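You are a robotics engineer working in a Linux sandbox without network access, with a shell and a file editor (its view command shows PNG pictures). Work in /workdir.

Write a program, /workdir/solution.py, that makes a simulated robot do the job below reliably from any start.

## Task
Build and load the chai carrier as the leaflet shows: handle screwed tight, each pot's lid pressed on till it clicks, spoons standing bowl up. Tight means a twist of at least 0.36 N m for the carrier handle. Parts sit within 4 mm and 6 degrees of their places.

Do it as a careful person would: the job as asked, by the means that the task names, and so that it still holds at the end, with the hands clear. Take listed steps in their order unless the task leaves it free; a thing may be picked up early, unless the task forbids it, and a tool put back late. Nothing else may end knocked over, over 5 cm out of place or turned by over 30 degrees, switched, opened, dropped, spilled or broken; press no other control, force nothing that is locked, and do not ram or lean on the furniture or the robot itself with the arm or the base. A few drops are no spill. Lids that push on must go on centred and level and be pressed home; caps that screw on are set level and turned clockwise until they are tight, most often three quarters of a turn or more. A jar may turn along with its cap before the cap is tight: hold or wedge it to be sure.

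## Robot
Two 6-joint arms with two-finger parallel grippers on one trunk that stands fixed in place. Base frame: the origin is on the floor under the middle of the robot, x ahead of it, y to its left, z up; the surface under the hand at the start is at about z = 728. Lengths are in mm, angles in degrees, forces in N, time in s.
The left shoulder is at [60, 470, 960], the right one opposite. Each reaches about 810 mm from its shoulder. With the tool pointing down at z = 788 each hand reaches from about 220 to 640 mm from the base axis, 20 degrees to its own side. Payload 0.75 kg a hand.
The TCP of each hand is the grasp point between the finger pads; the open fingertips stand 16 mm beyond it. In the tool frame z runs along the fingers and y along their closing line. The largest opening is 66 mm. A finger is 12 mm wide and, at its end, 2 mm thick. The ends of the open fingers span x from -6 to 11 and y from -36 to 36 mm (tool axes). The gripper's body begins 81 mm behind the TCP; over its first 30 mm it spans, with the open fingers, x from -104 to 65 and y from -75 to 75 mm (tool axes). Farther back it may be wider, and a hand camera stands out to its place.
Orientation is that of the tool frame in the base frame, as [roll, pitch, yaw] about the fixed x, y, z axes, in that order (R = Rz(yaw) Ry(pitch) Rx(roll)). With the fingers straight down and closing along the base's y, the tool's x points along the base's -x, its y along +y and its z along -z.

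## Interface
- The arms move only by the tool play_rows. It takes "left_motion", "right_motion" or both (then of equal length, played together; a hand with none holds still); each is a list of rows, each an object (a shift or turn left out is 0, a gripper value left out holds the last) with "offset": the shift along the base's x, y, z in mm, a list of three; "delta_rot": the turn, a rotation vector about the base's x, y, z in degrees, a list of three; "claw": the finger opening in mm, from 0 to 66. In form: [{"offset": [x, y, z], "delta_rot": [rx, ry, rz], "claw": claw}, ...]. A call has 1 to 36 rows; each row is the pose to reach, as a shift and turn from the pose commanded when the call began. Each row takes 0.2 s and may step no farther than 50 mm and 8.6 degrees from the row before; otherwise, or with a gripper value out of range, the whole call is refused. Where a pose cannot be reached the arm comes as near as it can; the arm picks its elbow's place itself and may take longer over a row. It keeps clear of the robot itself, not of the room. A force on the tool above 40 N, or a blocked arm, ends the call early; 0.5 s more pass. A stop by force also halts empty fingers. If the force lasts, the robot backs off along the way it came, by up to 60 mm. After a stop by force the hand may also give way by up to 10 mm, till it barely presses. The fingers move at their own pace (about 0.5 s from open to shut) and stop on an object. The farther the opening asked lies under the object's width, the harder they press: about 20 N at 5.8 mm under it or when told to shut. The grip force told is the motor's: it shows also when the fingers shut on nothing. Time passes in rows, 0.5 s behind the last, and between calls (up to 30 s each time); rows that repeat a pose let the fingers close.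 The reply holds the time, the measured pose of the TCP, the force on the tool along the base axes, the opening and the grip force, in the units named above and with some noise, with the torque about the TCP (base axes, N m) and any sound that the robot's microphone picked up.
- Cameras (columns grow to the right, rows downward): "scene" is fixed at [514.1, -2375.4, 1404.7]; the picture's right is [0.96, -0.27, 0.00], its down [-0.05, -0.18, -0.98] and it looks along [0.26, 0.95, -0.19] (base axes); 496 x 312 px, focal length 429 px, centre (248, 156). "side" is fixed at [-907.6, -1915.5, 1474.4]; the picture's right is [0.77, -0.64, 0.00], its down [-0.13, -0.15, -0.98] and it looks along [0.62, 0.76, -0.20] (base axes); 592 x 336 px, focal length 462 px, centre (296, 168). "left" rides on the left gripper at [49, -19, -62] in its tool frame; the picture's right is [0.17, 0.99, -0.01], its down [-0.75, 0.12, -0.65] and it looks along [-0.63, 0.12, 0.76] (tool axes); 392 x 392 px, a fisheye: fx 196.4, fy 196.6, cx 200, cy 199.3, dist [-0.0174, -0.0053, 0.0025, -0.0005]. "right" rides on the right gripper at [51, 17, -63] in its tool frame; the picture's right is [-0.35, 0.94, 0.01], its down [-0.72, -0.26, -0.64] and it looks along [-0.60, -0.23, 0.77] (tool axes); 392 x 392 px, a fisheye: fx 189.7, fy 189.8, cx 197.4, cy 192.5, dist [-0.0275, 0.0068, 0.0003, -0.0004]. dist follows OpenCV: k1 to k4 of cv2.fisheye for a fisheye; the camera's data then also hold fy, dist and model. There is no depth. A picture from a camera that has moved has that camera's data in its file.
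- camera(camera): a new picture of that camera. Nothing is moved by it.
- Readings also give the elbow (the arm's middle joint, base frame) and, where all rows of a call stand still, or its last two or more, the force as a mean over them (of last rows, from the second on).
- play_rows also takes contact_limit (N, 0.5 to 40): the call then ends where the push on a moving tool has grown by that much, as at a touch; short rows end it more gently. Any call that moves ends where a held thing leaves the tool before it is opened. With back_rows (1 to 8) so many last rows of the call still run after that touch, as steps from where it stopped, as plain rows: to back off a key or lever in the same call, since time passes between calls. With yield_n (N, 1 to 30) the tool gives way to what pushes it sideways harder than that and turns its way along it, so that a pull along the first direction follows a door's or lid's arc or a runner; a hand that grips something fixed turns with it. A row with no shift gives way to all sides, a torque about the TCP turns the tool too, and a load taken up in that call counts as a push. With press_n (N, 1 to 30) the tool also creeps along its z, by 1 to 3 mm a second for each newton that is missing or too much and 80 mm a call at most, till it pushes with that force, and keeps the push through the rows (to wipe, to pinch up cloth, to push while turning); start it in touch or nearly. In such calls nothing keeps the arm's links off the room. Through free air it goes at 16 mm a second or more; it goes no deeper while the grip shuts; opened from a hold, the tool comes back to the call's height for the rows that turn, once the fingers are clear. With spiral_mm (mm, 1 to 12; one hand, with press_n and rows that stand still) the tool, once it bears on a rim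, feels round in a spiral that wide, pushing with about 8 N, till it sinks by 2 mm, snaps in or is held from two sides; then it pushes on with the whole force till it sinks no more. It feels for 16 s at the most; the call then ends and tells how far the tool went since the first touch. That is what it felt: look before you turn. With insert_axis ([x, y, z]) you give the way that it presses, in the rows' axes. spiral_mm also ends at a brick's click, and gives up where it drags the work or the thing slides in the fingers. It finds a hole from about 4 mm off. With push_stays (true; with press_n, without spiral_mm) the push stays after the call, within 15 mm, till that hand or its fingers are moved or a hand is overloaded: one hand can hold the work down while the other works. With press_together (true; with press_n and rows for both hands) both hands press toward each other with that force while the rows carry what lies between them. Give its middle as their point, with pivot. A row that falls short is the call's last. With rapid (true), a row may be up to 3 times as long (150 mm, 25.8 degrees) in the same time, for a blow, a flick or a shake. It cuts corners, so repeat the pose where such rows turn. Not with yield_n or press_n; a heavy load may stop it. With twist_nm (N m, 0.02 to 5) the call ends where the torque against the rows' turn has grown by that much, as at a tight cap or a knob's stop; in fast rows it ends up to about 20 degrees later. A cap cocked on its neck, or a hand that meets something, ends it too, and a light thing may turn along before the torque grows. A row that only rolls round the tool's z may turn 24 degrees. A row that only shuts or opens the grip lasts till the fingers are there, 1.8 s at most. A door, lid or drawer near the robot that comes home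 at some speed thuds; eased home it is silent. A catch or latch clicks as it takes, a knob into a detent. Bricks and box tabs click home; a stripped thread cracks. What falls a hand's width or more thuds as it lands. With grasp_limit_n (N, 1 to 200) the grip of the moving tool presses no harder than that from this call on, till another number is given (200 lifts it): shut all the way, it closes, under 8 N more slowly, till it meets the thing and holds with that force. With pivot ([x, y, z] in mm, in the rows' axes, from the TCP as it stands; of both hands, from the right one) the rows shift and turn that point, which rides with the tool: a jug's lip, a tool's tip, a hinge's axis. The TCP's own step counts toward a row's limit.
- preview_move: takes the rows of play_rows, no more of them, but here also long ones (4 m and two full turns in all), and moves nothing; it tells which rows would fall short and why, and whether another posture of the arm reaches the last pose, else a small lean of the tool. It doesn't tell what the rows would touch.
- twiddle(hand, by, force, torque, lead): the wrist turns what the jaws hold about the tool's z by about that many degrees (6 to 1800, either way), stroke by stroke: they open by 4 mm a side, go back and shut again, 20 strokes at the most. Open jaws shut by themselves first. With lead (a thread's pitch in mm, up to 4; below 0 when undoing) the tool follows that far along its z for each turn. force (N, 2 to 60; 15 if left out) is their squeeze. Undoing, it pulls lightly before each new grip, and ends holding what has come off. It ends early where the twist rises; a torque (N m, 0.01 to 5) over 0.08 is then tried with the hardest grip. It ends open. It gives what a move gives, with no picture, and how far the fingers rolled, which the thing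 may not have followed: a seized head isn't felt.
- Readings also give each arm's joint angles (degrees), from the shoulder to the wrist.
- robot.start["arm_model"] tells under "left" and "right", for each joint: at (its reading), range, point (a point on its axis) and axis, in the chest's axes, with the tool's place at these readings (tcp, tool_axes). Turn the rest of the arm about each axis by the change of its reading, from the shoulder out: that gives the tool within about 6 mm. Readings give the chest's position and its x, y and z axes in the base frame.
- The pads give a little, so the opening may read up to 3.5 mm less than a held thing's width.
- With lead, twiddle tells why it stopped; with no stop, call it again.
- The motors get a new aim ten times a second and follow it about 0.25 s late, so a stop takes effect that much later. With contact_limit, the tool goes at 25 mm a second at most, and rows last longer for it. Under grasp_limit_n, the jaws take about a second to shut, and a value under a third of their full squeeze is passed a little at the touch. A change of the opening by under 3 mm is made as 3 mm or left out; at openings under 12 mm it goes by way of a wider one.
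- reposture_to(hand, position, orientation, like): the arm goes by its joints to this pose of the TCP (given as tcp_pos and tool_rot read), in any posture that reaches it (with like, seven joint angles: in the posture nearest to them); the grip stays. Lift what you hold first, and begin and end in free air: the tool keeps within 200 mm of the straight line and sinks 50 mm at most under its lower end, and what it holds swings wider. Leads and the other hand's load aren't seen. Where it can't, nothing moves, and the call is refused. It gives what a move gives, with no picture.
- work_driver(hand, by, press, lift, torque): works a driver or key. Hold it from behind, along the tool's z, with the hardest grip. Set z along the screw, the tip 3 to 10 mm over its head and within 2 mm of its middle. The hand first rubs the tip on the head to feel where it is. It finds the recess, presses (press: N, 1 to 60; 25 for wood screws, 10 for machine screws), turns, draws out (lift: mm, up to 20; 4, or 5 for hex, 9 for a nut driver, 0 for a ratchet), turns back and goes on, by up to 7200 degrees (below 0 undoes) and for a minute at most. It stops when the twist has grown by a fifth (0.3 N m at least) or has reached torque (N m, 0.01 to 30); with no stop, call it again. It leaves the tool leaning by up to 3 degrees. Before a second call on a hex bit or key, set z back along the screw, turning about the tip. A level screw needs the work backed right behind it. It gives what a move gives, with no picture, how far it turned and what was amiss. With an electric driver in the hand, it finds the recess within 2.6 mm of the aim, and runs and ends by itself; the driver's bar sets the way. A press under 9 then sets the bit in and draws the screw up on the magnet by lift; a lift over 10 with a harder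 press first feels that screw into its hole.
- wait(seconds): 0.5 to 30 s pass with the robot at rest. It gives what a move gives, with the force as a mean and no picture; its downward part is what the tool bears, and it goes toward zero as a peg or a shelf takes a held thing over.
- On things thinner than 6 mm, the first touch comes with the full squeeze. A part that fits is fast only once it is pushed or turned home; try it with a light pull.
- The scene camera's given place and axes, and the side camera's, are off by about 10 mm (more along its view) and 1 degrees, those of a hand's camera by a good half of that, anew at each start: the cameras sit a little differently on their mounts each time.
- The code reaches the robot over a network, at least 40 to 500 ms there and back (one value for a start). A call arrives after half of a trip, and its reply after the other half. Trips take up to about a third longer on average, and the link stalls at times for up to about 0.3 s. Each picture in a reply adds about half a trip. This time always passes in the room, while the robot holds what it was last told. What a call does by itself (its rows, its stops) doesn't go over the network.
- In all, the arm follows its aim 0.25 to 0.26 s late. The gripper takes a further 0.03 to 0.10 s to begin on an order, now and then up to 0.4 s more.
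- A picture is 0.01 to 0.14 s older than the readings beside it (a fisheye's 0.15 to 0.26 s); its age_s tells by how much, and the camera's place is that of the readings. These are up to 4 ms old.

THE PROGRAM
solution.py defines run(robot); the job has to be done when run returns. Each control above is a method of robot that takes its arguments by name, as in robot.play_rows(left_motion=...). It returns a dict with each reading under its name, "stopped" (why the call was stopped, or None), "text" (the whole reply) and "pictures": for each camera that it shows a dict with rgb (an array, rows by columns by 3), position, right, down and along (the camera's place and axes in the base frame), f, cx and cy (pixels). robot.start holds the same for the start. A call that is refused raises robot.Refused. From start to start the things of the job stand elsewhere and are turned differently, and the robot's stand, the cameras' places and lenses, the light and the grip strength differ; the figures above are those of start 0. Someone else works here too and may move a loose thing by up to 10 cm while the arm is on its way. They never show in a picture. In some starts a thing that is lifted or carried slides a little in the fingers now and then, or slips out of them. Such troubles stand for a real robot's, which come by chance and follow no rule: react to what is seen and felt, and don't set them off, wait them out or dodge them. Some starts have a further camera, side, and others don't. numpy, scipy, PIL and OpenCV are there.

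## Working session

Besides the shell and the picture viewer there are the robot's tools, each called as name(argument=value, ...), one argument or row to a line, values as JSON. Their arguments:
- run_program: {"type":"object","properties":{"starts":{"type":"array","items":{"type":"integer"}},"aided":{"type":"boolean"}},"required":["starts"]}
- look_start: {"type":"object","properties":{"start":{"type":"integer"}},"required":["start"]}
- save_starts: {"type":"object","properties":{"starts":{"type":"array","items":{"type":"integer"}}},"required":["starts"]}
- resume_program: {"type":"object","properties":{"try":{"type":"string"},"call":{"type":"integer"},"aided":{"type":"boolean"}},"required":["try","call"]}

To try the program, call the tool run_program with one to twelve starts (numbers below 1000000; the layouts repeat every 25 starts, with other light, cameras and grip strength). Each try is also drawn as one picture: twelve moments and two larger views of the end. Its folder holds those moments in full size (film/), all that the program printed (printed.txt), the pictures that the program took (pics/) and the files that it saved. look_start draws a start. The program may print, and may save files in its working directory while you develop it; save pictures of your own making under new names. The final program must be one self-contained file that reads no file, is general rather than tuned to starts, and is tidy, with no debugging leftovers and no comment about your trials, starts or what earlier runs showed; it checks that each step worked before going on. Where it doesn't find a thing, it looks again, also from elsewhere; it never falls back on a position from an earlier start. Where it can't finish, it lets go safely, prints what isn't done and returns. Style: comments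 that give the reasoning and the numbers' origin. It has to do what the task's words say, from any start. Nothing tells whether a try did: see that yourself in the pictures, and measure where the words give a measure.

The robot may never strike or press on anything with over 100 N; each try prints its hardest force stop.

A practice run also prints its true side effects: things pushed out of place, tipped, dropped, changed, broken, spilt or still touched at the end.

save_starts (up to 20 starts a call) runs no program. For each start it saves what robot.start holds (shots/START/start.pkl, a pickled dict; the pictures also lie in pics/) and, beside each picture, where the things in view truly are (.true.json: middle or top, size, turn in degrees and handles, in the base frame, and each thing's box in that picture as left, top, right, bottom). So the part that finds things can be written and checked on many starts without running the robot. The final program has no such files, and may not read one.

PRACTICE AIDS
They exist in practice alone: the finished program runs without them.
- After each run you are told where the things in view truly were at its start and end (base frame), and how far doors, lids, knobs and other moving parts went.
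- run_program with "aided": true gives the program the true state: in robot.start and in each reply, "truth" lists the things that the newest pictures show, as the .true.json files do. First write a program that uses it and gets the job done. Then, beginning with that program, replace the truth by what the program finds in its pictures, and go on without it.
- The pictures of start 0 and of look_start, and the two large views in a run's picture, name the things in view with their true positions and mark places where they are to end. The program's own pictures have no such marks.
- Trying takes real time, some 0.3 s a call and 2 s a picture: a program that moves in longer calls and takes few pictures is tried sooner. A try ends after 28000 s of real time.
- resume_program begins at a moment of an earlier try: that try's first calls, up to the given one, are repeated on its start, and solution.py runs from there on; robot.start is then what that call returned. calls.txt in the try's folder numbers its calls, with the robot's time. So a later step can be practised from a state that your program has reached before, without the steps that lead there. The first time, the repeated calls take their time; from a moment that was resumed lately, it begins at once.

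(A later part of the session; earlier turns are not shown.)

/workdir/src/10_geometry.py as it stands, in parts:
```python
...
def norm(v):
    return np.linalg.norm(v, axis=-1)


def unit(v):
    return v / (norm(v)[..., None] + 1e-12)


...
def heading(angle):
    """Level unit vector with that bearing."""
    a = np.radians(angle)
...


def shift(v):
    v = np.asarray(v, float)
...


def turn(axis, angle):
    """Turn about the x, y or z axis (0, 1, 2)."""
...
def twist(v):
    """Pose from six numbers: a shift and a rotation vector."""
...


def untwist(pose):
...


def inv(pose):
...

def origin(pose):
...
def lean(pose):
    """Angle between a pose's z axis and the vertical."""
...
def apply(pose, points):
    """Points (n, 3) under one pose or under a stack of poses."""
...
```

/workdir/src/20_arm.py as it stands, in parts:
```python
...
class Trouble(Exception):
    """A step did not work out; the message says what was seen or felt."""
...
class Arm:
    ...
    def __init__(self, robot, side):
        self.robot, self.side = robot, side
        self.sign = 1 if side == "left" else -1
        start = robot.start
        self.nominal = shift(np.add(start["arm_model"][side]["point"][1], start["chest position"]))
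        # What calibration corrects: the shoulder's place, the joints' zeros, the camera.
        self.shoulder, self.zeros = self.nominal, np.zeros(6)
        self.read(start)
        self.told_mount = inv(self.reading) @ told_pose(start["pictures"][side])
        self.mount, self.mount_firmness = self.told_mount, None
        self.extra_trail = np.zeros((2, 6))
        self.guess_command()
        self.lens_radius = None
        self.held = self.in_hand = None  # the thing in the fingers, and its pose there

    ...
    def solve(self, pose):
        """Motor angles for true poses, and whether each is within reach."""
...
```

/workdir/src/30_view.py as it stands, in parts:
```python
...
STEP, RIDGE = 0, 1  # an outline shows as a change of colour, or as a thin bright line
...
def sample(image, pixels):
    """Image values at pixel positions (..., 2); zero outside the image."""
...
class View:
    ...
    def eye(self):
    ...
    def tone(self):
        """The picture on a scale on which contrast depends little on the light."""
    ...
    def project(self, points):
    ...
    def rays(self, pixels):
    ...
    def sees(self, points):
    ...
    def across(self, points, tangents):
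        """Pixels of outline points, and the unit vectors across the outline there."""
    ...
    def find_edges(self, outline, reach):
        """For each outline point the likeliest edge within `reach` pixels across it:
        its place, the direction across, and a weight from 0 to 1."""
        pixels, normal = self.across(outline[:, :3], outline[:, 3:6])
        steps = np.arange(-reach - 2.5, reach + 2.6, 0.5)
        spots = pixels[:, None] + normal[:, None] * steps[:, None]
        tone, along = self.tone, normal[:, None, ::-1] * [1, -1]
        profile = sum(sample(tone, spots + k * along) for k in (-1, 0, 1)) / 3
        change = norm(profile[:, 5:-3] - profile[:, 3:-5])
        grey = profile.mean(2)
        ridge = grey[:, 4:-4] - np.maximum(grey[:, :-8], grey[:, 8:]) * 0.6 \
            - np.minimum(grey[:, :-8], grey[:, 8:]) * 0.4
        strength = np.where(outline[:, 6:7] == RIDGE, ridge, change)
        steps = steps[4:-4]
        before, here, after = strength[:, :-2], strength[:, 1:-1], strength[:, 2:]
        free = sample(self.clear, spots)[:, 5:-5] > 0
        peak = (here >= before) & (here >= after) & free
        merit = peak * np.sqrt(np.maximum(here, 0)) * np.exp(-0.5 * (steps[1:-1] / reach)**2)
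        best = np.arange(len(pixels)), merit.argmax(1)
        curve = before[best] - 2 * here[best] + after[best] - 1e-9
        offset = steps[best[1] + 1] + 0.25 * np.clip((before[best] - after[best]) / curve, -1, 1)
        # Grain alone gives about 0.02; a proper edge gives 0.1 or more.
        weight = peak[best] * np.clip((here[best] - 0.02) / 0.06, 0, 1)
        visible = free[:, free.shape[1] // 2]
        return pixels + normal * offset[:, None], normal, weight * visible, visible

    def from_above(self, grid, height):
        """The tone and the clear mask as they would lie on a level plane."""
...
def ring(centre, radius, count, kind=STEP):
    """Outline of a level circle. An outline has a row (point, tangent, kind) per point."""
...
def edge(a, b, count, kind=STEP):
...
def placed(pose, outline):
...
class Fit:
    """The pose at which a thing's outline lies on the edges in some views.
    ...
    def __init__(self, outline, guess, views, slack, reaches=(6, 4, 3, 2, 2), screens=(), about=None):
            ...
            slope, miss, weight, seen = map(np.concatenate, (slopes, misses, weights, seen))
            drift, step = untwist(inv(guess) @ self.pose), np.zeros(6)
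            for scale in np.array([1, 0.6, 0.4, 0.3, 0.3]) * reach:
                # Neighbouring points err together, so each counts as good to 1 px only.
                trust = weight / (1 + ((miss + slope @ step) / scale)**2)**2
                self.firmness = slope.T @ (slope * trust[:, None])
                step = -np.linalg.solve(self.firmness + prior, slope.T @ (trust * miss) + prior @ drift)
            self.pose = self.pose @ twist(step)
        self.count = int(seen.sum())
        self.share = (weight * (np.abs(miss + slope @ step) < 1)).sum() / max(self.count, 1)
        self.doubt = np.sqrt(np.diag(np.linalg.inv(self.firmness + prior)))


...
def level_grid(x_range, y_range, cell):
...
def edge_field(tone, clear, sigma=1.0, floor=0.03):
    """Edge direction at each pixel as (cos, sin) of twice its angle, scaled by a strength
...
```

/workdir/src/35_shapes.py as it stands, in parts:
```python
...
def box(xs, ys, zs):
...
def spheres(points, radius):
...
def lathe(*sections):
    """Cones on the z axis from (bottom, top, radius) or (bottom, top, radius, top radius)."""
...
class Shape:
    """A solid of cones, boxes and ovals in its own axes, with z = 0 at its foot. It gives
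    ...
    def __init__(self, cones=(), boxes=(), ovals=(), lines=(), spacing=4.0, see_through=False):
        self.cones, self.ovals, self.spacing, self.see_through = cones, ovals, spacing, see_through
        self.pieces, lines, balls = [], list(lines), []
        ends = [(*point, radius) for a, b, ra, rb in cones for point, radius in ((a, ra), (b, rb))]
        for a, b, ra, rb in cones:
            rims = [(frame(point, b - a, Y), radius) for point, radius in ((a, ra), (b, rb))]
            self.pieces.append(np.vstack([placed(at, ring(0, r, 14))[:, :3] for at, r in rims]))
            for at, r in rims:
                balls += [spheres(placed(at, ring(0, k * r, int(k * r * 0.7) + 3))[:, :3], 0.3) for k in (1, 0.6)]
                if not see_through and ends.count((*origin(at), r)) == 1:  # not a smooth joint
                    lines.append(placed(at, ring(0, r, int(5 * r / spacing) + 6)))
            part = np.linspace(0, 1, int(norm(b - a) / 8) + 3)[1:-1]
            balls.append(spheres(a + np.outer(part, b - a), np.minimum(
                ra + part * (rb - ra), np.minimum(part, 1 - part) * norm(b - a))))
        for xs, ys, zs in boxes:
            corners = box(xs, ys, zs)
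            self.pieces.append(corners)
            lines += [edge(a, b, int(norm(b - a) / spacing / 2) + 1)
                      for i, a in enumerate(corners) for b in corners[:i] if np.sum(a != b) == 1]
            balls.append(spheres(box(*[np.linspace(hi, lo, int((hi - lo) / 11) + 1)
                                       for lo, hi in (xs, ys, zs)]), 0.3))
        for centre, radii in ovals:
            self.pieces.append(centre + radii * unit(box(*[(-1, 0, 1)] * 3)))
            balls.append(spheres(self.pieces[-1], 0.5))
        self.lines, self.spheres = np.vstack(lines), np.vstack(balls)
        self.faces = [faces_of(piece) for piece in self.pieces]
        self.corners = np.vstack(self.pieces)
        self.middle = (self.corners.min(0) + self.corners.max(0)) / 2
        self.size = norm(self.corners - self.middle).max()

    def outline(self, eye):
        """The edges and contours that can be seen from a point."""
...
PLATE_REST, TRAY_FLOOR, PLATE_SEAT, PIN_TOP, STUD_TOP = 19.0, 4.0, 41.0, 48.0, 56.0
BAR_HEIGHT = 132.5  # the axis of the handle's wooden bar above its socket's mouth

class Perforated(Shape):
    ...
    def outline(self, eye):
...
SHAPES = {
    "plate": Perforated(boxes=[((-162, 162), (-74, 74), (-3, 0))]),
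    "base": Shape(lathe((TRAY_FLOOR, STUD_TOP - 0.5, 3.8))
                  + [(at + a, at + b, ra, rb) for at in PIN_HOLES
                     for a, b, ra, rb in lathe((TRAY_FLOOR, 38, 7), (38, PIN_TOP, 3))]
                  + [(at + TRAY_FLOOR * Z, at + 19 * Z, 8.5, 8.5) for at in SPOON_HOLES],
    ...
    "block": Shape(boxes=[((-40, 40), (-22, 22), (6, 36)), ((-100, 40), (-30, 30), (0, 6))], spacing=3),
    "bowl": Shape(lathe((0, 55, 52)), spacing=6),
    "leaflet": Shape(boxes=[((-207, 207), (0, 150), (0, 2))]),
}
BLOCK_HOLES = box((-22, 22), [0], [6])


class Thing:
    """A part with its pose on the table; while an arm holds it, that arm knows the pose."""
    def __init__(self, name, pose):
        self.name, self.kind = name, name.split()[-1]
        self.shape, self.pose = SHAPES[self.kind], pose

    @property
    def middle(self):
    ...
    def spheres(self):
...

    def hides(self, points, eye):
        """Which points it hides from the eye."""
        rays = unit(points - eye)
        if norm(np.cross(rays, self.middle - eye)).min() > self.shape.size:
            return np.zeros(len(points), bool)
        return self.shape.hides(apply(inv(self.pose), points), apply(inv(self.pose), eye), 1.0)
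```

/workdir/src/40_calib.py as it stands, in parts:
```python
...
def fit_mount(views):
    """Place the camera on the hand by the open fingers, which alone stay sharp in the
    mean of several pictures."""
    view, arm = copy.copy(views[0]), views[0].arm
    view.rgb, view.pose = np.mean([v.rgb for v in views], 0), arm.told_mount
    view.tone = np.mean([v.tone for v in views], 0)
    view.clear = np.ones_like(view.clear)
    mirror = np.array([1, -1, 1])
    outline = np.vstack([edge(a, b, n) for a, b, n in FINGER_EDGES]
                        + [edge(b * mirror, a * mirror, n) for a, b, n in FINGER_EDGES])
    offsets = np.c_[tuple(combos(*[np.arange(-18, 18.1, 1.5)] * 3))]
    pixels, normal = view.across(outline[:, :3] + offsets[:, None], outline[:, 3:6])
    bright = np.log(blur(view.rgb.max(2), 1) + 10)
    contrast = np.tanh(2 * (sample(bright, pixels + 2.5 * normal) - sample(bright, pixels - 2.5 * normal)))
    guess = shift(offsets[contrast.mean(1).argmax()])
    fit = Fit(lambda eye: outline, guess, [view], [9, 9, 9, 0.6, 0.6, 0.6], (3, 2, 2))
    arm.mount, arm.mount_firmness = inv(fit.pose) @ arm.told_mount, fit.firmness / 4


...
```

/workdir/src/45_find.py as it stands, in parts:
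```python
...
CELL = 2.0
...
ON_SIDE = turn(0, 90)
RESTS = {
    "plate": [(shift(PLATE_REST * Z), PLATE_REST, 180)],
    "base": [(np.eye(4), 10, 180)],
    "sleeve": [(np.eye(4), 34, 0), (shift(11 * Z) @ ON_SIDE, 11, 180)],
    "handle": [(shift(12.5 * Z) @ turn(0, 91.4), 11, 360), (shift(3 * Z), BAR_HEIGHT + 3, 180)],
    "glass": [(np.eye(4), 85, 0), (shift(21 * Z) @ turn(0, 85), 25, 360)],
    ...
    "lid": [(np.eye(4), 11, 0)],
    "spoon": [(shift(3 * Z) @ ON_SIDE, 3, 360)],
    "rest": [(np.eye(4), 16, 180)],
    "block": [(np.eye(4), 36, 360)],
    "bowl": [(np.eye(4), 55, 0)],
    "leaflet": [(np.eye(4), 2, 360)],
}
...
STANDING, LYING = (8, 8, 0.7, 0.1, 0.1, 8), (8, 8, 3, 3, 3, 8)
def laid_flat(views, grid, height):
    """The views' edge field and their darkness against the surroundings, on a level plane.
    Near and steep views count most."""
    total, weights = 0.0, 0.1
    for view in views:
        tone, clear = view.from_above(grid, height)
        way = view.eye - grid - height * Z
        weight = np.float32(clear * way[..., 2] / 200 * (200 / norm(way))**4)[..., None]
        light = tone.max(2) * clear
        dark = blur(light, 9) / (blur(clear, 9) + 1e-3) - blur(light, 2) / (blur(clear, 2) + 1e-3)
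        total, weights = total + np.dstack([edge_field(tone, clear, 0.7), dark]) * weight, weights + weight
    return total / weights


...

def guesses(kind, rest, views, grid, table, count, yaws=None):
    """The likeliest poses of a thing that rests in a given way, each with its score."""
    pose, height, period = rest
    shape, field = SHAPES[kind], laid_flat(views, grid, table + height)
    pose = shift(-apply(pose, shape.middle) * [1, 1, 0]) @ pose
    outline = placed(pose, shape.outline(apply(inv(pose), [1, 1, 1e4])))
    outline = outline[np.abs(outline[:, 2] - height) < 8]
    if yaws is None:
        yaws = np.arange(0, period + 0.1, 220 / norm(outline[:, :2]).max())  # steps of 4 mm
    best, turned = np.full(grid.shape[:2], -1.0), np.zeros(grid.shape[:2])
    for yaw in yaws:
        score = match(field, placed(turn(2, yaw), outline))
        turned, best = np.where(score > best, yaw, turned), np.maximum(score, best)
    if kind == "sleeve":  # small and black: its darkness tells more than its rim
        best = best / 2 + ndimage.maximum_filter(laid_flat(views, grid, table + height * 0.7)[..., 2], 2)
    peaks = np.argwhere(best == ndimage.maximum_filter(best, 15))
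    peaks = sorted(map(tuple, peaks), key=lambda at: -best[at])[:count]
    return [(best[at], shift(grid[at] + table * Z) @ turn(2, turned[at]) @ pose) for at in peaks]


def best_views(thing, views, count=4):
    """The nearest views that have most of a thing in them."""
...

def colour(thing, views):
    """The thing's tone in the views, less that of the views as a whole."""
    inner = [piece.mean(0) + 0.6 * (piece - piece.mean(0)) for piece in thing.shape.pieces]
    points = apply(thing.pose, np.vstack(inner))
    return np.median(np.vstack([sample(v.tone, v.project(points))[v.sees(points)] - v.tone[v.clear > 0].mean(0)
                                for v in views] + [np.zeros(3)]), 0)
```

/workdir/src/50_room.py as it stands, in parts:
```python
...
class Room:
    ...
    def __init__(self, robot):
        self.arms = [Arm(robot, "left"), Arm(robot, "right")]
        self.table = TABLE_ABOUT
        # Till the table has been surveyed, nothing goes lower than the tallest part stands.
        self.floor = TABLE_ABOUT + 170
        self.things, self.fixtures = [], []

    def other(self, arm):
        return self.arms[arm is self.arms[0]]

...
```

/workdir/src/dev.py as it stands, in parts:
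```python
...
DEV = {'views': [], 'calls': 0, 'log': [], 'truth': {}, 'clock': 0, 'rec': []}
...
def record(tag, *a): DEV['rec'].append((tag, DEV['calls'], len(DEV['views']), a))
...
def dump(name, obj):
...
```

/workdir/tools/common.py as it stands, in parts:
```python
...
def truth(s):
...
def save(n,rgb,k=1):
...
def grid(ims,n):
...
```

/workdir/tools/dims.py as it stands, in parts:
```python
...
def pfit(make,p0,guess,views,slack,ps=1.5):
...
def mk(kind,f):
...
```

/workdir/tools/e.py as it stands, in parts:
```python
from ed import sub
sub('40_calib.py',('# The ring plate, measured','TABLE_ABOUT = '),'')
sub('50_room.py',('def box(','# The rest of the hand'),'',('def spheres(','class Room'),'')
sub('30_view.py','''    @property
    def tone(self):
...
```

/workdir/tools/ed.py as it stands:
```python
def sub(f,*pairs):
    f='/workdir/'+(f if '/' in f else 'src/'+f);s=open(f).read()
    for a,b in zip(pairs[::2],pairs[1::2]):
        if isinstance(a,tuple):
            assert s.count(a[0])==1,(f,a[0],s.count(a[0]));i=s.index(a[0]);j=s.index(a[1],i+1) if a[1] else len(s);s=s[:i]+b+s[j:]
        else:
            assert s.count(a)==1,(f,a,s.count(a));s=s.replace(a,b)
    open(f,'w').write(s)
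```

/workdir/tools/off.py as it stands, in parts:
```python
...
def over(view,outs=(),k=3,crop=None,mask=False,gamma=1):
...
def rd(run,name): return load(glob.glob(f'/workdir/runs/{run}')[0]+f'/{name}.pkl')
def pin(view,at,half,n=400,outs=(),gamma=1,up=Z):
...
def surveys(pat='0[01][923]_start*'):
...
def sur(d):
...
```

View /workdir/view/a.png

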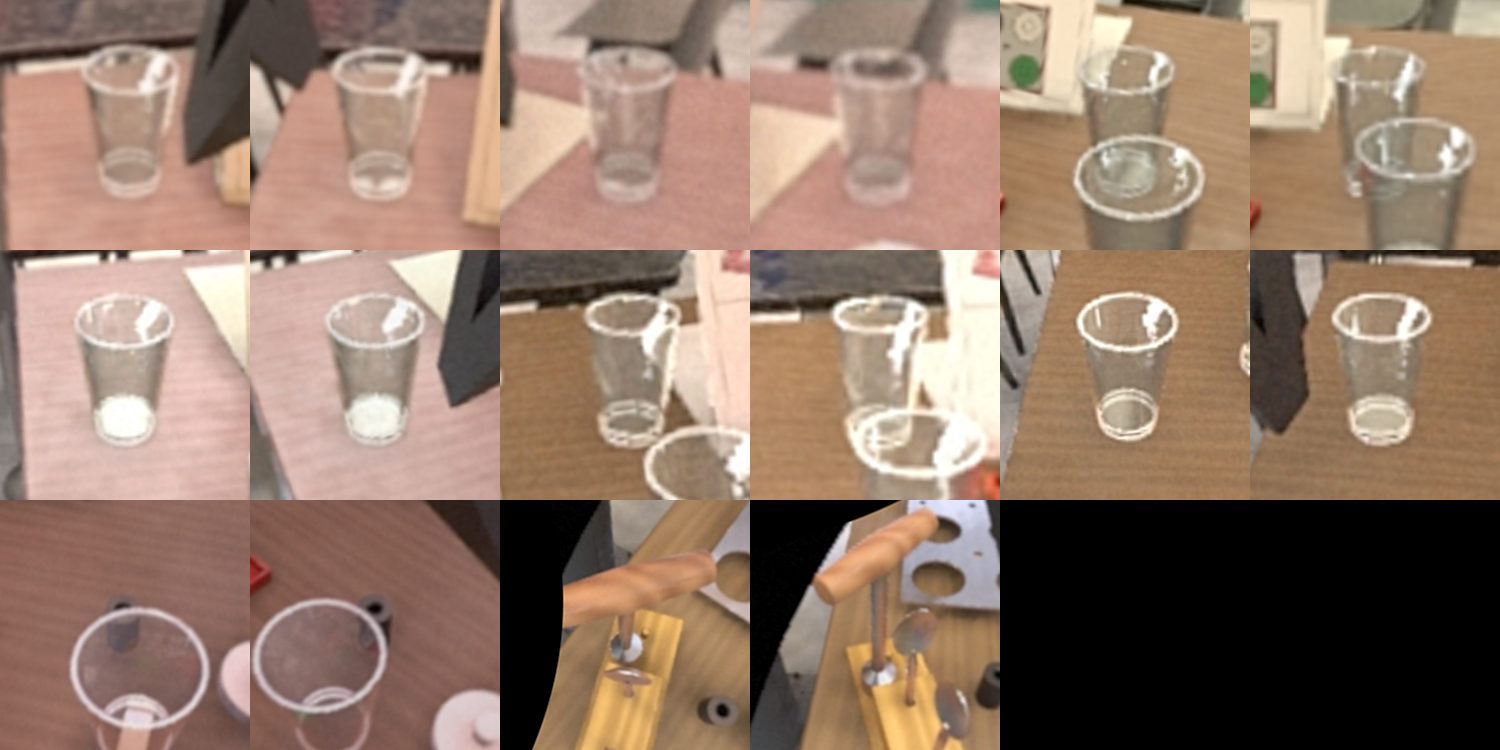

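```bash
cd /workdir/tools && python3 - <<'E'
from ed import sub
sub('30_view.py',
'''        """For each outline point the likeliest edge within `reach` pixels across it:
        its place, the direction across, and a weight from 0 to 1."""
        pixels, normal = self.across(outline[:, :3], outline[:, 3:6])
''','''        """For each outline point the likeliest edge within `reach` steps across it: its
        place, the direction across (per step), a weight from 0 to 1, and whether the point
        is in view. A step is a pixel, but 0.75 mm at least: no model here is finer."""
        pixels, normal = self.across(outline[:, :3], outline[:, 3:6])
        zoom = np.maximum(1, 0.75 * self.focal[0] / norm(outline[:, :3] - self.eye))[:, None]
        normal = normal * zoom
''','offset[:, None], normal, weight','offset[:, None], normal / zoom**2, weight')
sub('45_find.py','total, weights = 0.0, 0.1','total, weights = 0.0, 0.03',
'''        light = tone.max(2)''','''        stretch = np.maximum(1, norm(way)**1.5 / np.abs(way[..., 2])**0.5 / view.focal[0] / CELL)
        light = tone.max(2)''','edge_field(tone, clear, 0.7)','edge_field(tone, clear, 0.7, 0.03 / stretch)')
E
cat > t12.py <<'E'
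from dims import *
ims=[];R=[];L=[]
bm=mk('glass',lambda p,e:[ring(p[0]*Z,p[1],60,RIDGE)])
for d in surveys()[::2]:
    V,room,plate,G=sur(d);c=origin(plate)
    g=level_grid((c[0]-50,c[0]+440),(c[1]-700,c[1]-350),CELL)
    C=guesses('bowl',RESTS['bowl'][0],V[20:27],g,room.table,3)
    for s,T in C[:2]: R.append(pfit(bm,[55,52],T,best_views(V[20:27],apply(T,30*Z),50),[5,5,0,0,0,0],4)[6:])
    g=level_grid((c[0]+200,c[0]+600),(c[1]-400,c[1]+400),CELL)
    s,T=guesses('leaflet',RESTS['leaflet'][0],V,g,room.table,1,np.arange(-125,-55,1.))[0]
    t=Thing('leaflet',T)
    print(d,np.array([c[0] for c in C]),s,untwist(inv(plate)@T))
    if len(ims)<6: ims+=[over(V[i],[placed(T,t.shape.lines)],k=1) for i in (20,27,28)]
print(np.percentile(R,[10,50,90],axis=0))
save('a',grid(ims,3))
E
python3 t12.py
```

```text
009_start0 [0.55 0.46 0.25] 0.3494860529899597 [-48.34 348.78 -19.     0.     0.   -11.87]
012_start2 [0.6  0.58 0.27] 0.3777313232421875 [ 20.92 332.17 -19.     0.     0.     3.35]
012_start4 [0.67 0.48 0.34] 0.39743733406066895 [  4.2  299.74 -19.     0.     0.    -0.39]
012_start6 [0.67 0.48 0.26] 0.36627310514450073 [-83.99 342.17 -19.     0.     0.     7.48]
012_start8 [0.62 0.46 0.27] 0.34653615951538086 [ -4.34 346.19 -19.     0.     0.     0.28]
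012_start10 [0.65 0.43 0.31] 0.3651562035083771 [ 14.41 331.82 -19.     0.     0.     3.74]
012_start12 [0.63 0.51 0.26] 0.34862422943115234 [ 63.23 351.34 -19.     0.     0.     3.9 ]
013_start14 [0.71 0.45 0.36] 0.37165915966033936 [ 92.34 317.64 -19.     0.     0.     0.78]
013_start16 [0.67 0.53 0.35] 0.349364310503006 [  8.38 343.97 -19.     0.     0.     2.46]
013_start18 [0.67 0.38 0.2 ] 0.3458876609802246 [-40.33 363.81 -19.     0.     0.     2.09]
013_start20 [0.58 0.47 0.24] 0.3613135516643524 [-64.7  364.74 -19.     0.     0.    16.42]
013_start22 [0.7  0.69 0.32] 0.3693503141403198 [  7.14 309.35 -19.     0.     0.    -2.17]
013_start24 [0.58 0.51 0.31] 0.35412922501564026 [-52.34 353.8  -19.     0.     0.   -10.85]
[[45.22 48.32]
 [48.13 48.84]
 [53.68 49.62]]
```

View /workdir/view/a.png

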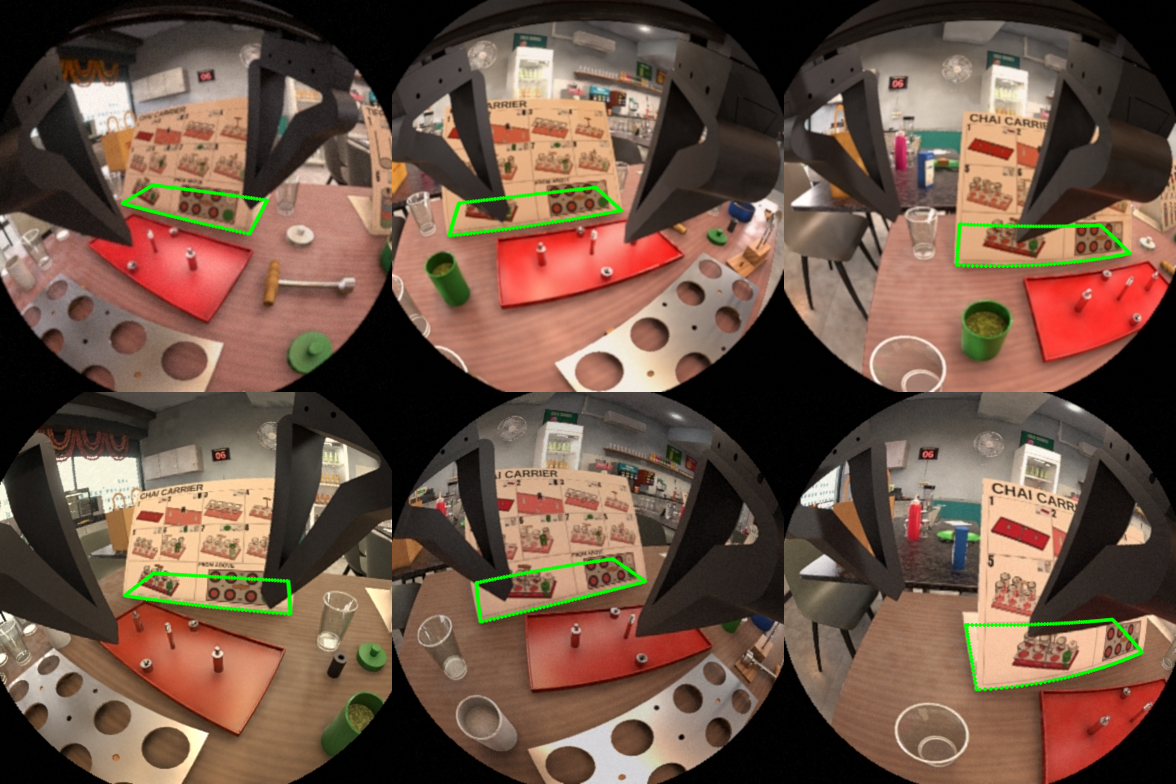

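```bash
cd /workdir/tools && cat > t13.py <<'E'
from off import *
V,room,plate,G=sur('012_start2');T=plate@twist([20.92,332.17,-19,0,0,3.35])
def tri(obs):
    A=0;b=0
    for i,(u,v) in obs:
        r=V[i].rays(391-np.array([u,v],float));P=np.eye(3)-np.outer(r,r);A=A+P;b=b+P@V[i].eye
    return apply(inv(T),np.linalg.solve(A,b))
print(tri([(20,(137,494-392)),(27,(490-392,473-392)),(28,(982-784,479-392))]))
E
python3 t13.py
```

```text
[-187.74  123.65  258.03]
```

```bash
cd /workdir/tools && python3 - <<'E'
from ed import sub
sub('35_shapes.py','''    "bowl": Shape(lathe((0, 55, 52)), spacing=6),
    "leaflet": Shape(boxes=[((-207, 207), (0, 150), (0, 2))]),
''','''    # Only in the way: the tiffin's bowls, and the leaflets, which lean back over their feet.
    "bowl": Shape(lathe((0, 52, 50)), spacing=6),
    "leaflet": Shape(boxes=[((-206, 206), (0, 3), (0, 300))], spacing=9,
                     lines=[placed(inv(LEANING), edge([x, 0, 1], [x, 150, 1], 16)) for x in (-207, 207)]),
''','''BAR_HEIGHT = 132.5''','''LEANING = turn(0, -20)  # a leaflet
BAR_HEIGHT = 132.5''','int((hi - lo) / 11) + 1)','int((hi - lo) / spacing / 2.7) + 1)',
'''    def hides(self, points, eye):
''','''    def takes_up(self, point, margin):
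        """Whether it stands on that spot of the table."""
        local = apply(inv(self.pose), np.r_[point[:2], self.middle[2]])
        if self.kind == "base":
            local[2] = TRAY_FLOOR
        return any(np.all(faces[:, :3] @ local + faces[:, 3] < margin) for faces in self.shape.faces)

    def hides(self, points, eye):
''',
'''        self.shape, self.pose = SHAPES[self.kind], pose
''','''        self.shape, self.pose = SHAPES[self.kind], pose
        self.seat = None  # once it is fitted: its pose in the axes of the base
''')
sub('20_arm.py','''        self.lens_radius = None
''','''        self.lens_radius = self.grey = None
''')
sub('40_calib.py','''    view.clear = np.ones_like(view.clear)
''','''    arm.grey = view.tone[view.clear > 0].mean(0)
    view.clear = np.ones_like(view.clear)
''')
sub('45_find.py','(np.eye(4), 55, 0)','(np.eye(4), 51, 0)','(np.eye(4), 2, 360)','(LEANING, 2, 360)',
('def colour(',None),'''def colour_fits(thing, views):
    """Whether the thing has the colour of its name. Against the camera's mean tone, green
    parts have 0.2 more green than red and blue; the sleeve is 0.25 or more darker."""
    inner = [piece.mean(0) + 0.7 * (piece - piece.mean(0)) for piece in thing.shape.pieces]
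    points = apply(thing.pose, np.vstack(inner))
    tones = [sample(v.tone, v.project(points))[v.sees(points)] - v.arm.grey for v in views]
    tone = np.median(np.vstack(tones + [np.zeros(3)]), 0)
    thing.tone = tone  #DEV
    green = tone @ [-0.5, 1, -0.5] > 0.12
    return {"green": green, "white": not green and tone.mean() > -0.2,
            "sleeve": tone.mean() < -0.15 and not green}.get(thing.name.split()[0], True)


# The share of its outline that a thing shows at the least; wrong spots mostly show half that.
LEAST_SHARE = {"glass": 0.4, "pot": 0.36, "sleeve": 0.5, "handle": 0.48, "rest": 0.4}


def refit(thing, views, screens=(), slack=None, about=None, reaches=(6, 4, 3, 2)):
    """Move a copy of a thing onto the edges nearby. Its merit is over 1 if it is there."""
    found = copy.copy(thing)
    found.merit = found.count = 0
    views = best_views(thing, views)
    if views:
        usual = STANDING if lean(thing.pose) < 1 and thing.kind != "handle" else LYING
        fit = Fit(thing.shape.outline, thing.pose, views, slack or usual, reaches,
                  [screen for screen in screens if screen is not thing],
                  shift(thing.middle if about is None else about))
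        found.pose, found.count = fit.pose, fit.count
        if fit.count > 15 and colour_fits(found, views):
            found.merit = fit.share / LEAST_SHARE.get(thing.kind, 0.5)
    return found


def search(name, views, grid, table, others, ways=1, count=1, yaws=None):
    """Up to `count` things of a name, in the first so many ways of resting, that are seen
    on the grid where none of the others stands."""
    kind, tried, found = name.split()[-1], [], []
    for rest in RESTS[kind][:ways]:
        for score, pose in guesses(kind, rest, views, grid, table, count + 6 + grid.size // 40000, yaws):
            thing = Thing(name, pose)
            if not any(other.takes_up(thing.middle, 4) for other in others):
                thing = refit(thing, views, others)
                tried.append((thing.merit * (score + 0.5), thing))
    record('search', name, sorted(tried, key=lambda pair: -pair[0]))  #DEV
    for _, thing in sorted(tried, key=lambda pair: -pair[0]):
        if thing.merit > 1 and not any(other.takes_up(thing.middle, 15) for other in found):
            found.append(thing)
    return found[:count]


def spoon_at(foot, views, screens):
    """The spoon that stands in a hole, turned any way and leaning a little."""
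    tries = [refit(Thing("spoon", shift(foot) @ turn(2, yaw)), views, screens,
                   (1.5, 1.5, 0.7, 2.5, 2.5, 20), foot + 15 * Z, (4, 3, 2, 2)) for yaw in range(0, 180, 30)]
    return max(tries, key=lambda spoon: spoon.merit)


''')
E
cat > ../src/55_survey.py <<'E'
# --------------------------------------------------------------------------------------
# Keeping track of the things.
# --------------------------------------------------------------------------------------
# What the job needs, the easiest to tell first, since each rules out its spot for the rest.
STOCK = {"plate": 1, "base": 1, "glass": 6, "block": 1, "green lid": 1, "white lid": 1,
         "green pot": 1, "white pot": 1, "handle": 1, "sleeve": 1}
CROSSWISE = np.arange(-135, -45, 1.2)  # the turns of what is laid out facing the robot
# Spots that each arm looks at on its side: ahead of the plate's rest and to the side of it,
# the least tilt of the hand, and how far it swings round from its straight way there.
SURVEY = [(170, 70, 25, 0), (300, 200, 25, -35), (350, 250, 30, 0), (320, 280, 25, 35), (300, 370, 20, 0),
          (150, 370, 10, 0), (160, 240, 15, 0), (10, 230, 5, 0), (0, 360, 5, 0)]


def survey(room, swing=0):
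    """Pictures of the whole working area."""
    views = []
    for arm in room.arms[::-1]:
        for ahead, aside, tilt, more in SURVEY:
            views += room.look_at(arm, room.centre + [ahead, aside * arm.sign, 0], swing + more * arm.sign, tilt)
    return views


def map_clutter(room, views):
    """What has no part in the job: two leaflets at the back, and to the right two bowls,
    beyond which stands a tiffin frame some 230 mm tall."""
    def around(kind, xs, ys, count, yaws=None):
        grid = level_grid(xs, ys, CELL) + room.centre * [1, 1, 0]
        return [Thing(kind, pose) for score, pose in
                guesses(kind, RESTS[kind][0], views, grid, room.table, count, yaws) if score > 0.15]

    bowls = around("bowl", (-50, 480), (-720, -340), 2)
    room.things += bowls + around("leaflet", (200, 620), (-400, 400), 1, CROSSWISE) \
        + around("leaflet", (180, 720), (-1000, -300), 1, CROSSWISE)
    for bowl in bowls:
        room.fixtures.append(spheres(bowl.middle + box((-60, 0, 60), [-130], (0, 60, 120, 180)), 45))


def take_stock(room, views, ways=1):
    """Search the views for whatever is still missing. Gives the names that stay missing."""
    grid = level_grid((-200, 520), (-620, 500), CELL) + room.centre * [1, 1, 0]
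    for name, count in STOCK.items():
        lack = count - len(room.all(name))
        if lack:
            room.things += search(name, views, grid, room.table, room.resting(), ways + (name == "handle"), lack,
                                  CROSSWISE if name in ("plate", "base", "block") else None)
    if room.all("block") and not room.all("spoon"):
        spoons = [spoon_at(foot, views, room.things) for foot in apply(room.one("block").pose, BLOCK_HOLES)]
        if all(spoon.merit > 1 for spoon in spoons):
            room.things += spoons
    return [name for name, count in {**STOCK, "spoon": 2}.items() if len(room.all(name)) < count]


E
python3 - <<'E'
from ed import sub
sub('50_room.py','''    def other(self, arm):''','''    def all(self, name):
        return [thing for thing in self.things if thing.name == name]

    def one(self, name):
        if not self.all(name):
            raise Trouble(f"the {name} is nowhere to be seen")
        return self.all(name)[0]

    def resting(self):
        return [thing for thing in self.things if all(thing is not arm.held for arm in self.arms)]

    def other(self, arm):''','''        self.things, self.fixtures = [], []
''','''        self.centre = None  # the spot of the table where the ring plate lay
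        self.things, self.fixtures = [], []
''')
E
cat > t14.py <<'E'
from off import *
def stock(d):
    V,room,plate,G=sur(d)
    for a in room.arms:
        own=[v for v in V[:20] if v.arm.side==a.side];a.grey=own[0].arm.grey=np.mean([v.tone for v in own],0)[own[0].clear>0].mean(0)
    room.centre=origin(plate)-PLATE_REST*Z;room.things=[Thing('plate',plate)]
    map_clutter(room,V[20:]);return room,take_stock(room,V[20:]),G
if __name__=='__main__':
  for d in surveys()[int(sys.argv[1])::2]:
    t0=time.time();DEV['rec']=[];room,miss,G=stock(d);s=int(d.split('start')[1]);out=''
    for t in truth(s):
        w=t['name'].split();n=(w[0]+' ' if w[0] in('white','green') else '')+w[-1]
        e=min([norm((x.middle-apply(G,t['centre']))[:2]) for x in room.all(n)]+[999])
        if e>6.5: out+=f' {n}:{e:.0f}'
    for _,_,_,(n,tr) in DEV['rec']:
        k=STOCK[n];tr=[x for x in tr if x[1] in room.things or min(norm(x[1].middle-y.middle) for y in room.things if y.name==n or y.name=='plate')>15]
        if len(tr)>k and tr[k][0]>.8*tr[k-1][0] or tr[k-1][1].merit<1.12: out+=f' ({n} {tr[k-1][0]:.2f}/{tr[k][0]:.2f} m{tr[k-1][1].merit:.2f})'
    print(s,round(time.time()-t0),miss,out,[round(x.merit,2) for x in room.all('spoon')],[untwist(inv(room.one('plate').pose)@x.pose)[[0,1,5]].round() for x in room.all('leaflet')[1:]])
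    dump(f'/workdir/runs/{d}/room.pkl',room)
E
(python3 t14.py 0 > /tmp/a.txt 2>&1 & python3 t14.py 1 > /tmp/b.txt 2>&1; wait); cat /tmp/a.txt /tmp/b.txt | sed 's/np.float64//g' | sort -n
```

```text
0 31 []  [np.float32(1.6), np.float32(1.72)] [array([639., 312.,  -2.])]
1 31 []  [np.float32(1.63), np.float32(1.73)] [array([630., 291.,  -1.])]
2 27 []  (glass 1.90/1.62 m1.79) [np.float32(1.49), np.float32(1.58)] [array([653., 309.,  -1.])]
3 26 []  [np.float32(1.47), np.float32(1.67)] [array([614., 292.,   0.])]
4 25 ['sleeve']  sleeve:999 (sleeve 0.71/0.00 m0.65) [np.float32(1.69), np.float32(1.63)] [array([643., 307.,  -0.])]
5 28 []  [np.float32(1.69), np.float32(1.52)] [array([660., 271.,  -4.])]
6 27 []  glass:100 (glass 1.31/1.05 m1.45) [np.float32(1.57), np.float32(1.57)] [array([610., 337.,   0.])]
7 28 []  [np.float32(1.53), np.float32(1.36)] [array([651., 305.,  -1.])]
8 28 []  [np.float32(1.49), np.float32(1.32)] [array([621., 348.,   2.])]
9 27 ['spoon']  spoon:999 spoon:999 [] [array([699., 212.,  -7.])]
10 27 []  [np.float32(1.44), np.float32(1.48)] [array([647., 294.,  -2.])]
11 27 []  (handle 1.35/1.11 m1.32) [np.float32(1.68), np.float32(1.57)] [array([655., 290.,  -1.])]
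12 27 []  [np.float32(1.76), np.float32(1.6)] [array([653., 294.,  -2.])]
13 26 []  [np.float32(1.65), np.float32(1.76)] [array([646., 294.,  -1.])]
14 27 []  [np.float32(1.26), np.float32(1.37)] [array([672., 222.,  -9.])]
15 27 []  [np.float32(1.76), np.float32(1.8)] [array([653., 268.,  -4.])]
16 26 []  [np.float32(1.28), np.float32(1.42)] [array([637., 346.,   2.])]
17 26 []  [np.float32(1.67), np.float32(1.64)] [array([651., 291.,  -3.])]
18 28 []  [np.float32(1.42), np.float32(1.54)] [array([618., 370.,   3.])]
19 28 []  [np.float32(1.56), np.float32(1.66)] [array([680., 260.,  -6.])]
20 27 ['sleeve']  sleeve:999 (sleeve 0.70/0.56 m0.86) [np.float32(1.54), np.float32(1.32)] [array([553., 411.,   7.])]
21 28 []  (handle 1.15/1.04 m1.09) [np.float32(1.49), np.float32(1.46)] [array([493., 516.,  20.])]
22 23 []  [np.float32(1.38), np.float32(1.3)] [array([677., 195.,  -7.])]
23 24 []  [np.float32(1.68), np.float32(1.66)] [array([644., 337.,   1.])]
24 17 []  [np.float32(1.79), np.float32(1.64)] [array([650., 310.,  -2.])]
```

```bash
cd /workdir/tools && cat > t15.py <<'E'
from off import *
ims=[]
for d,k in [('012_start6','glass'),('012_start4','sleeve'),('012_start9','spoon'),('013_start21','handle'),('012_start11','handle')]:
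    V,_,plate,G=sur(d);V=V[20:];room=rd(d,'room')
    if k=='glass': print([(x.middle,x.merit) for x in room.all(k)])
    for t in truth(int(d.split('start')[1])):
        p=apply(G,t['centre'])
        if t['name'].endswith(k) and (k=='handle' or min([norm((x.middle-p)[:2]) for x in room.all(k)]+[99])>7):
            print(d,k,p)
            for v in best_views(Thing(k,shift(p-SHAPES[k].middle)),V,3): ims.append(pin(v,p,90,300,gamma=.8,outs=[placed(x.pose,x.shape.outline(apply(inv(x.pose),v.eye))) for x in room.things if norm(x.middle-p)<150]))
            break
save('a',grid(ims,5))
E
python3 t15.py
```

```text
[(array([297.12, 340.77, 775.47]), np.float32(2.0694237)), (array([ 575.85, -238.19,  775.6 ]), np.float32(2.1537166)), (array([353.12, 222.65, 775.03]), np.float32(1.7716011)), (array([558.21, 247.16, 774.92]), np.float32(1.6349914)), (array([704.46, 335.53, 775.23]), np.float32(1.3261015)), (array([ 758.24, -460.32,  776.15]), np.float32(1.4540176))]
012_start6 glass [ 665.82 -195.16  776.65]
012_start4 sleeve [ 379.03 -409.83  749.13]
012_start9 spoon [ 295.46 -286.75  787.61]
013_start21 handle [ 436.17 -380.37  726.7 ]
012_start11 handle [ 310.6  -247.25  736.77]
```

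View /workdir/view/a.png

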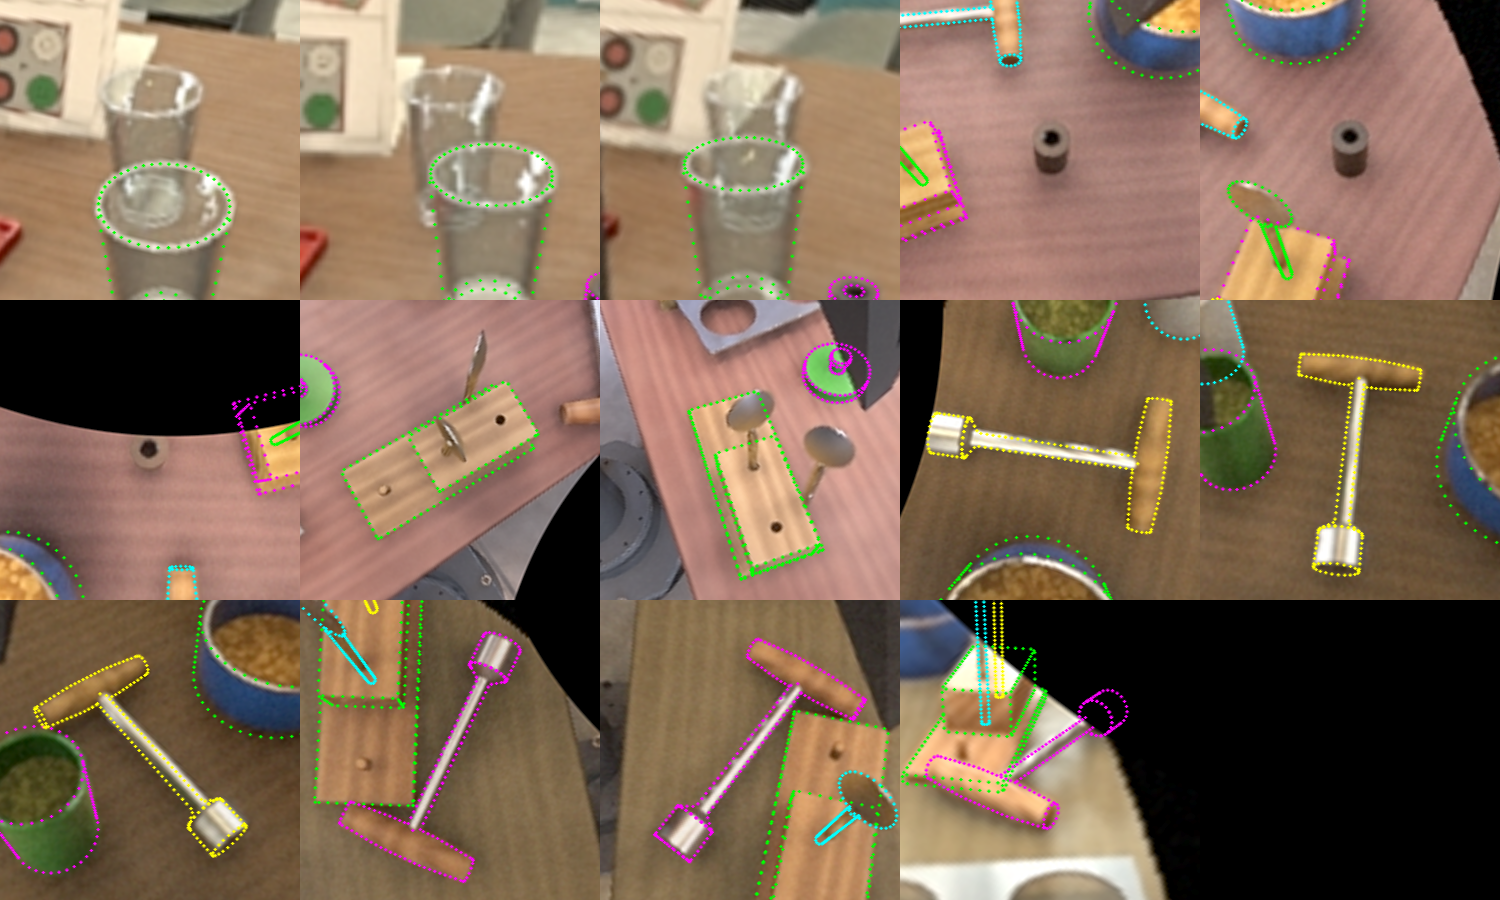

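```bash
cd /workdir/tools && cat > t16.py <<'E'
from off import *
for d in surveys():
    s=int(d.split('start')[1]);T=[(t['name'],np.array(t['centre'])) for t in truth(s)]
    for n,name,kw,r in rd(d,'log'):
        for t in r.get('truth',[]):
            c=np.array(t['centre']);ds=[c-p for m,p in T if m==t['name']]
            if ds and min(map(norm,ds))>4:
                print(s,n,name,r['clock'],t['name'],c,min(ds,key=norm),t['tilt'],'hands',[round(norm(r[h+'_tcp_pos']-c)) for h in('left','right')]);T.append((t['name'],c))
print([t['centre'] for t in truth(9) if 'spoon' in t['name']])
E
python3 t16.py
```

```text
[[299.0, -287.0, 789.0], [324.0, -320.0, 789.0]]
```

```bash
cd /workdir/tools && python3 - <<'E'
from ed import sub
sub('30_view.py','''        self.count = int(seen.sum())
''','''        self.count, self.in_view = int(seen.sum()), seen.mean()
''','self.share = (weight * (np.abs(miss + slope @ step) < 1)).sum() / max(self.count, 1)','self.share = float(weight @ (np.abs(miss + slope @ step) < 1)) / max(self.count, 1)')
sub('35_shapes.py','BLOCK_HOLES = box((-22, 22), [0], [6])\n','')
sub('45_find.py',
'"spoon": [(shift(3 * Z) @ ON_SIDE, 3, 360)]','"spoon": [(shift(6 * Z), 6, 0), (shift(3 * Z) @ ON_SIDE, 3, 360)]',
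'''def guesses(''','''def stems(views, grid, table):
    """How clearly a thin upright rod stands out over each cell, above the spoons' block."""
    total, weights = 0.0, 0.3
    for view in views:
        aside = 5 * unit(np.cross(view.eye - grid, Z))
        for height in table + np.array([44, 56, 68, 80]):
            (left, a), (middle, b), (right, c) = (view.from_above(grid + k * aside, height) for k in (-1, 0, 1))
            weight = a * b * c * norm((view.eye - grid)[..., :2]) * 200 / norm(view.eye - grid - height * Z)**2
            contrast = np.minimum(norm(middle - left), norm(middle - right))
            total, weights = total + weight * np.tanh(contrast / 0.2), weights + weight
    return total / weights


def guesses(''',
'height * 0.7)[..., 2], 2)\n','''height / 2)[..., 2], 3)
    if kind == "spoon" and not period:
        best = stems(views, grid, table)
''',
'found.merit = found.count = 0','found.merit = found.in_view = 0',
('        found.pose, found.count = fit.pose',None),'''        found.pose, found.in_view = fit.pose, fit.in_view
        if colour_fits(found, views):  # a glimpse of a small part proves little
            found.merit = fit.share * min(1, fit.in_view / 0.4) / LEAST_SHARE.get(thing.kind, 0.5)
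    return found


def refit_widely(thing, views, screens):
    """The same from several starts, since a thin outline may catch on the wrong edge."""
    starts = list(shift(4 * heading(np.arange(0, 360, 72))) @ thing.pose)
    if thing.kind == "spoon" and lean(thing.pose) < 30:
        starts += list(thing.pose @ turn(2, np.arange(30, 180, 30)))
    return max((refit(Thing(thing.name, pose), views, screens) for pose in [thing.pose] + starts),
               key=lambda found: found.merit)


def search(name, views, grid, table, others, ways=1, count=1, yaws=None):
    """Up to `count` things of a name, in the first so many ways of resting, that are seen
    on the grid where none of the others stands."""
    def ranked(pairs):
        return sorted(pairs, key=lambda pair: -(pair[0] + 0.5) * pair[1].merit)

    kind, tried, found = name.split()[-1], [], []
    for rest in RESTS[kind][:ways]:
        for score, pose in guesses(kind, rest, views, grid, table, count + 6 + grid.size // 40000, yaws):
            thing = Thing(name, pose)
            if kind == "spoon" or not any(other.takes_up(thing.middle, 4) for other in others):
                tried.append((score, refit(thing, views, others)))
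    tried = ranked([(score, refit_widely(thing, views, others)) for score, thing in ranked(tried)[:count + 4]])
    record('search', name, [((s + .5) * t.merit, t) for s, t in tried])  #DEV
    for _, thing in tried:
        if thing.merit > 1 and not any(other.takes_up(thing.middle, 15) for other in found):
            found.append(thing)
    return found[:count]


''',
'''lean(thing.pose) < 1 and thing.kind != "handle" else LYING''','''lean(thing.pose) < 1 and thing.kind not in ("handle", "spoon") else LYING''',
'"handle": 0.48, ','"handle": 0.45, "spoon": 0.55, ')
sub('55_survey.py','"sleeve": 1}','"sleeve": 1, "spoon": 2}',('    if room.all("block") and not',None),'''    return [name for name, count in STOCK.items() if len(room.all(name)) < count]


''')
E
sed -i "s/,\[untwist(inv(room.one.*\])$/)/" t14.py
(python3 t14.py 0 > /tmp/a.txt 2>&1 & python3 t14.py 1 > /tmp/b.txt 2>&1; wait); cat /tmp/a.txt /tmp/b.txt | sed 's/np.float64//g' | sort -n
```

```text
                                             ~~~~~^^^
                                             ~~~~~^^^
                                            ~~~~~~~~~~~~~~~~~~~~~~~~^^
                                            ~~~~~~~~~~~~~~~~~~~~~~~~^^
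                                         ~~~~~~~~~~^^^^^^^^^^^^^
                                         ~~~~~~~~~~^^^^^^^^^^^^^
                          CROSSWISE if name in ("plate", "base", "block") else None)
                          CROSSWISE if name in ("plate", "base", "block") else None)
                          ^^^^^^^^^^^^^^^^^^^^^^^^^^^^^^^^^^^^^^^^^^^^^^^^^^^^^^^^^^
                          ^^^^^^^^^^^^^^^^^^^^^^^^^^^^^^^^^^^^^^^^^^^^^^^^^^^^^^^^^^
                       ~~~~~~~^^^^^^^^^^^^^^^^^^^^^^^^^^^^^^^^^^^^^^^^^^^^^^^^^^^^^^^^^^^^^^^^^^^^^^
                       ~~~~~~~^^^^^^^^^^^^^^^^^^^^^^^^^^^^^^^^^^^^^^^^^^^^^^^^^^^^^^^^^^^^^^^^^^^^^^
                   ~~~~~~^^^^^^^^^^^^^^^^^^^^^^^^^^^^^^^^^^^^^^^^^^^^^^^^^^^^^^^^^^^^^^^^^^^^^^^^^^^^^^^^
                   ~~~~~~^^^^^^^^^^^^^^^^^^^^^^^^^^^^^^^^^^^^^^^^^^^^^^^^^^^^^^^^^^^^^^^^^^^^^^^^^^^^^^^^
    for score, pose in guesses(kind, rest, views, grid, table, count + 6 + grid.size // 40000, yaws):
    for score, pose in guesses(kind, rest, views, grid, table, count + 6 + grid.size // 40000, yaws):
    map_clutter(room,V[20:]);return room,take_stock(room,V[20:]),G
    map_clutter(room,V[20:]);return room,take_stock(room,V[20:]),G
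    return umr_maximum(a, axis, None, out, keepdims, initial, where)
    return umr_maximum(a, axis, None, out, keepdims, initial, where)
    room.things += search(name, views, grid, room.table, room.resting(), ways + (name == "handle"), lack,
    room.things += search(name, views, grid, room.table, room.resting(), ways + (name == "handle"), lack,
    t0=time.time();DEV['rec']=[];room,miss,G=stock(d);s=int(d.split('start')[1]);out=''
    t0=time.time();DEV['rec']=[];room,miss,G=stock(d);s=int(d.split('start')[1]);out=''
    yaws = np.arange(0, period + 0.1, 220 / norm(outline[:, :2]).max())  # steps of 4 mm
    yaws = np.arange(0, period + 0.1, 220 / norm(outline[:, :2]).max())  # steps of 4 mm
  File "/workdir/src/45_find.py", line 144, in search
  File "/workdir/src/45_find.py", line 144, in search
  File "/workdir/src/45_find.py", line 73, in guesses
  File "/workdir/src/45_find.py", line 73, in guesses
  File "/workdir/src/55_survey.py", line 44, in take_stock
  File "/workdir/src/55_survey.py", line 44, in take_stock
  File "/workdir/tools/t14.py", line 10, in <module>
  File "/workdir/tools/t14.py", line 10, in <module>
  File "/workdir/tools/t14.py", line 7, in stock
  File "/workdir/tools/t14.py", line 7, in stock
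Traceback (most recent call last):
Traceback (most recent call last):
ValueError: zero-size array to reduction operation maximum which has no identity
ValueError: zero-size array to reduction operation maximum which has no identity
```

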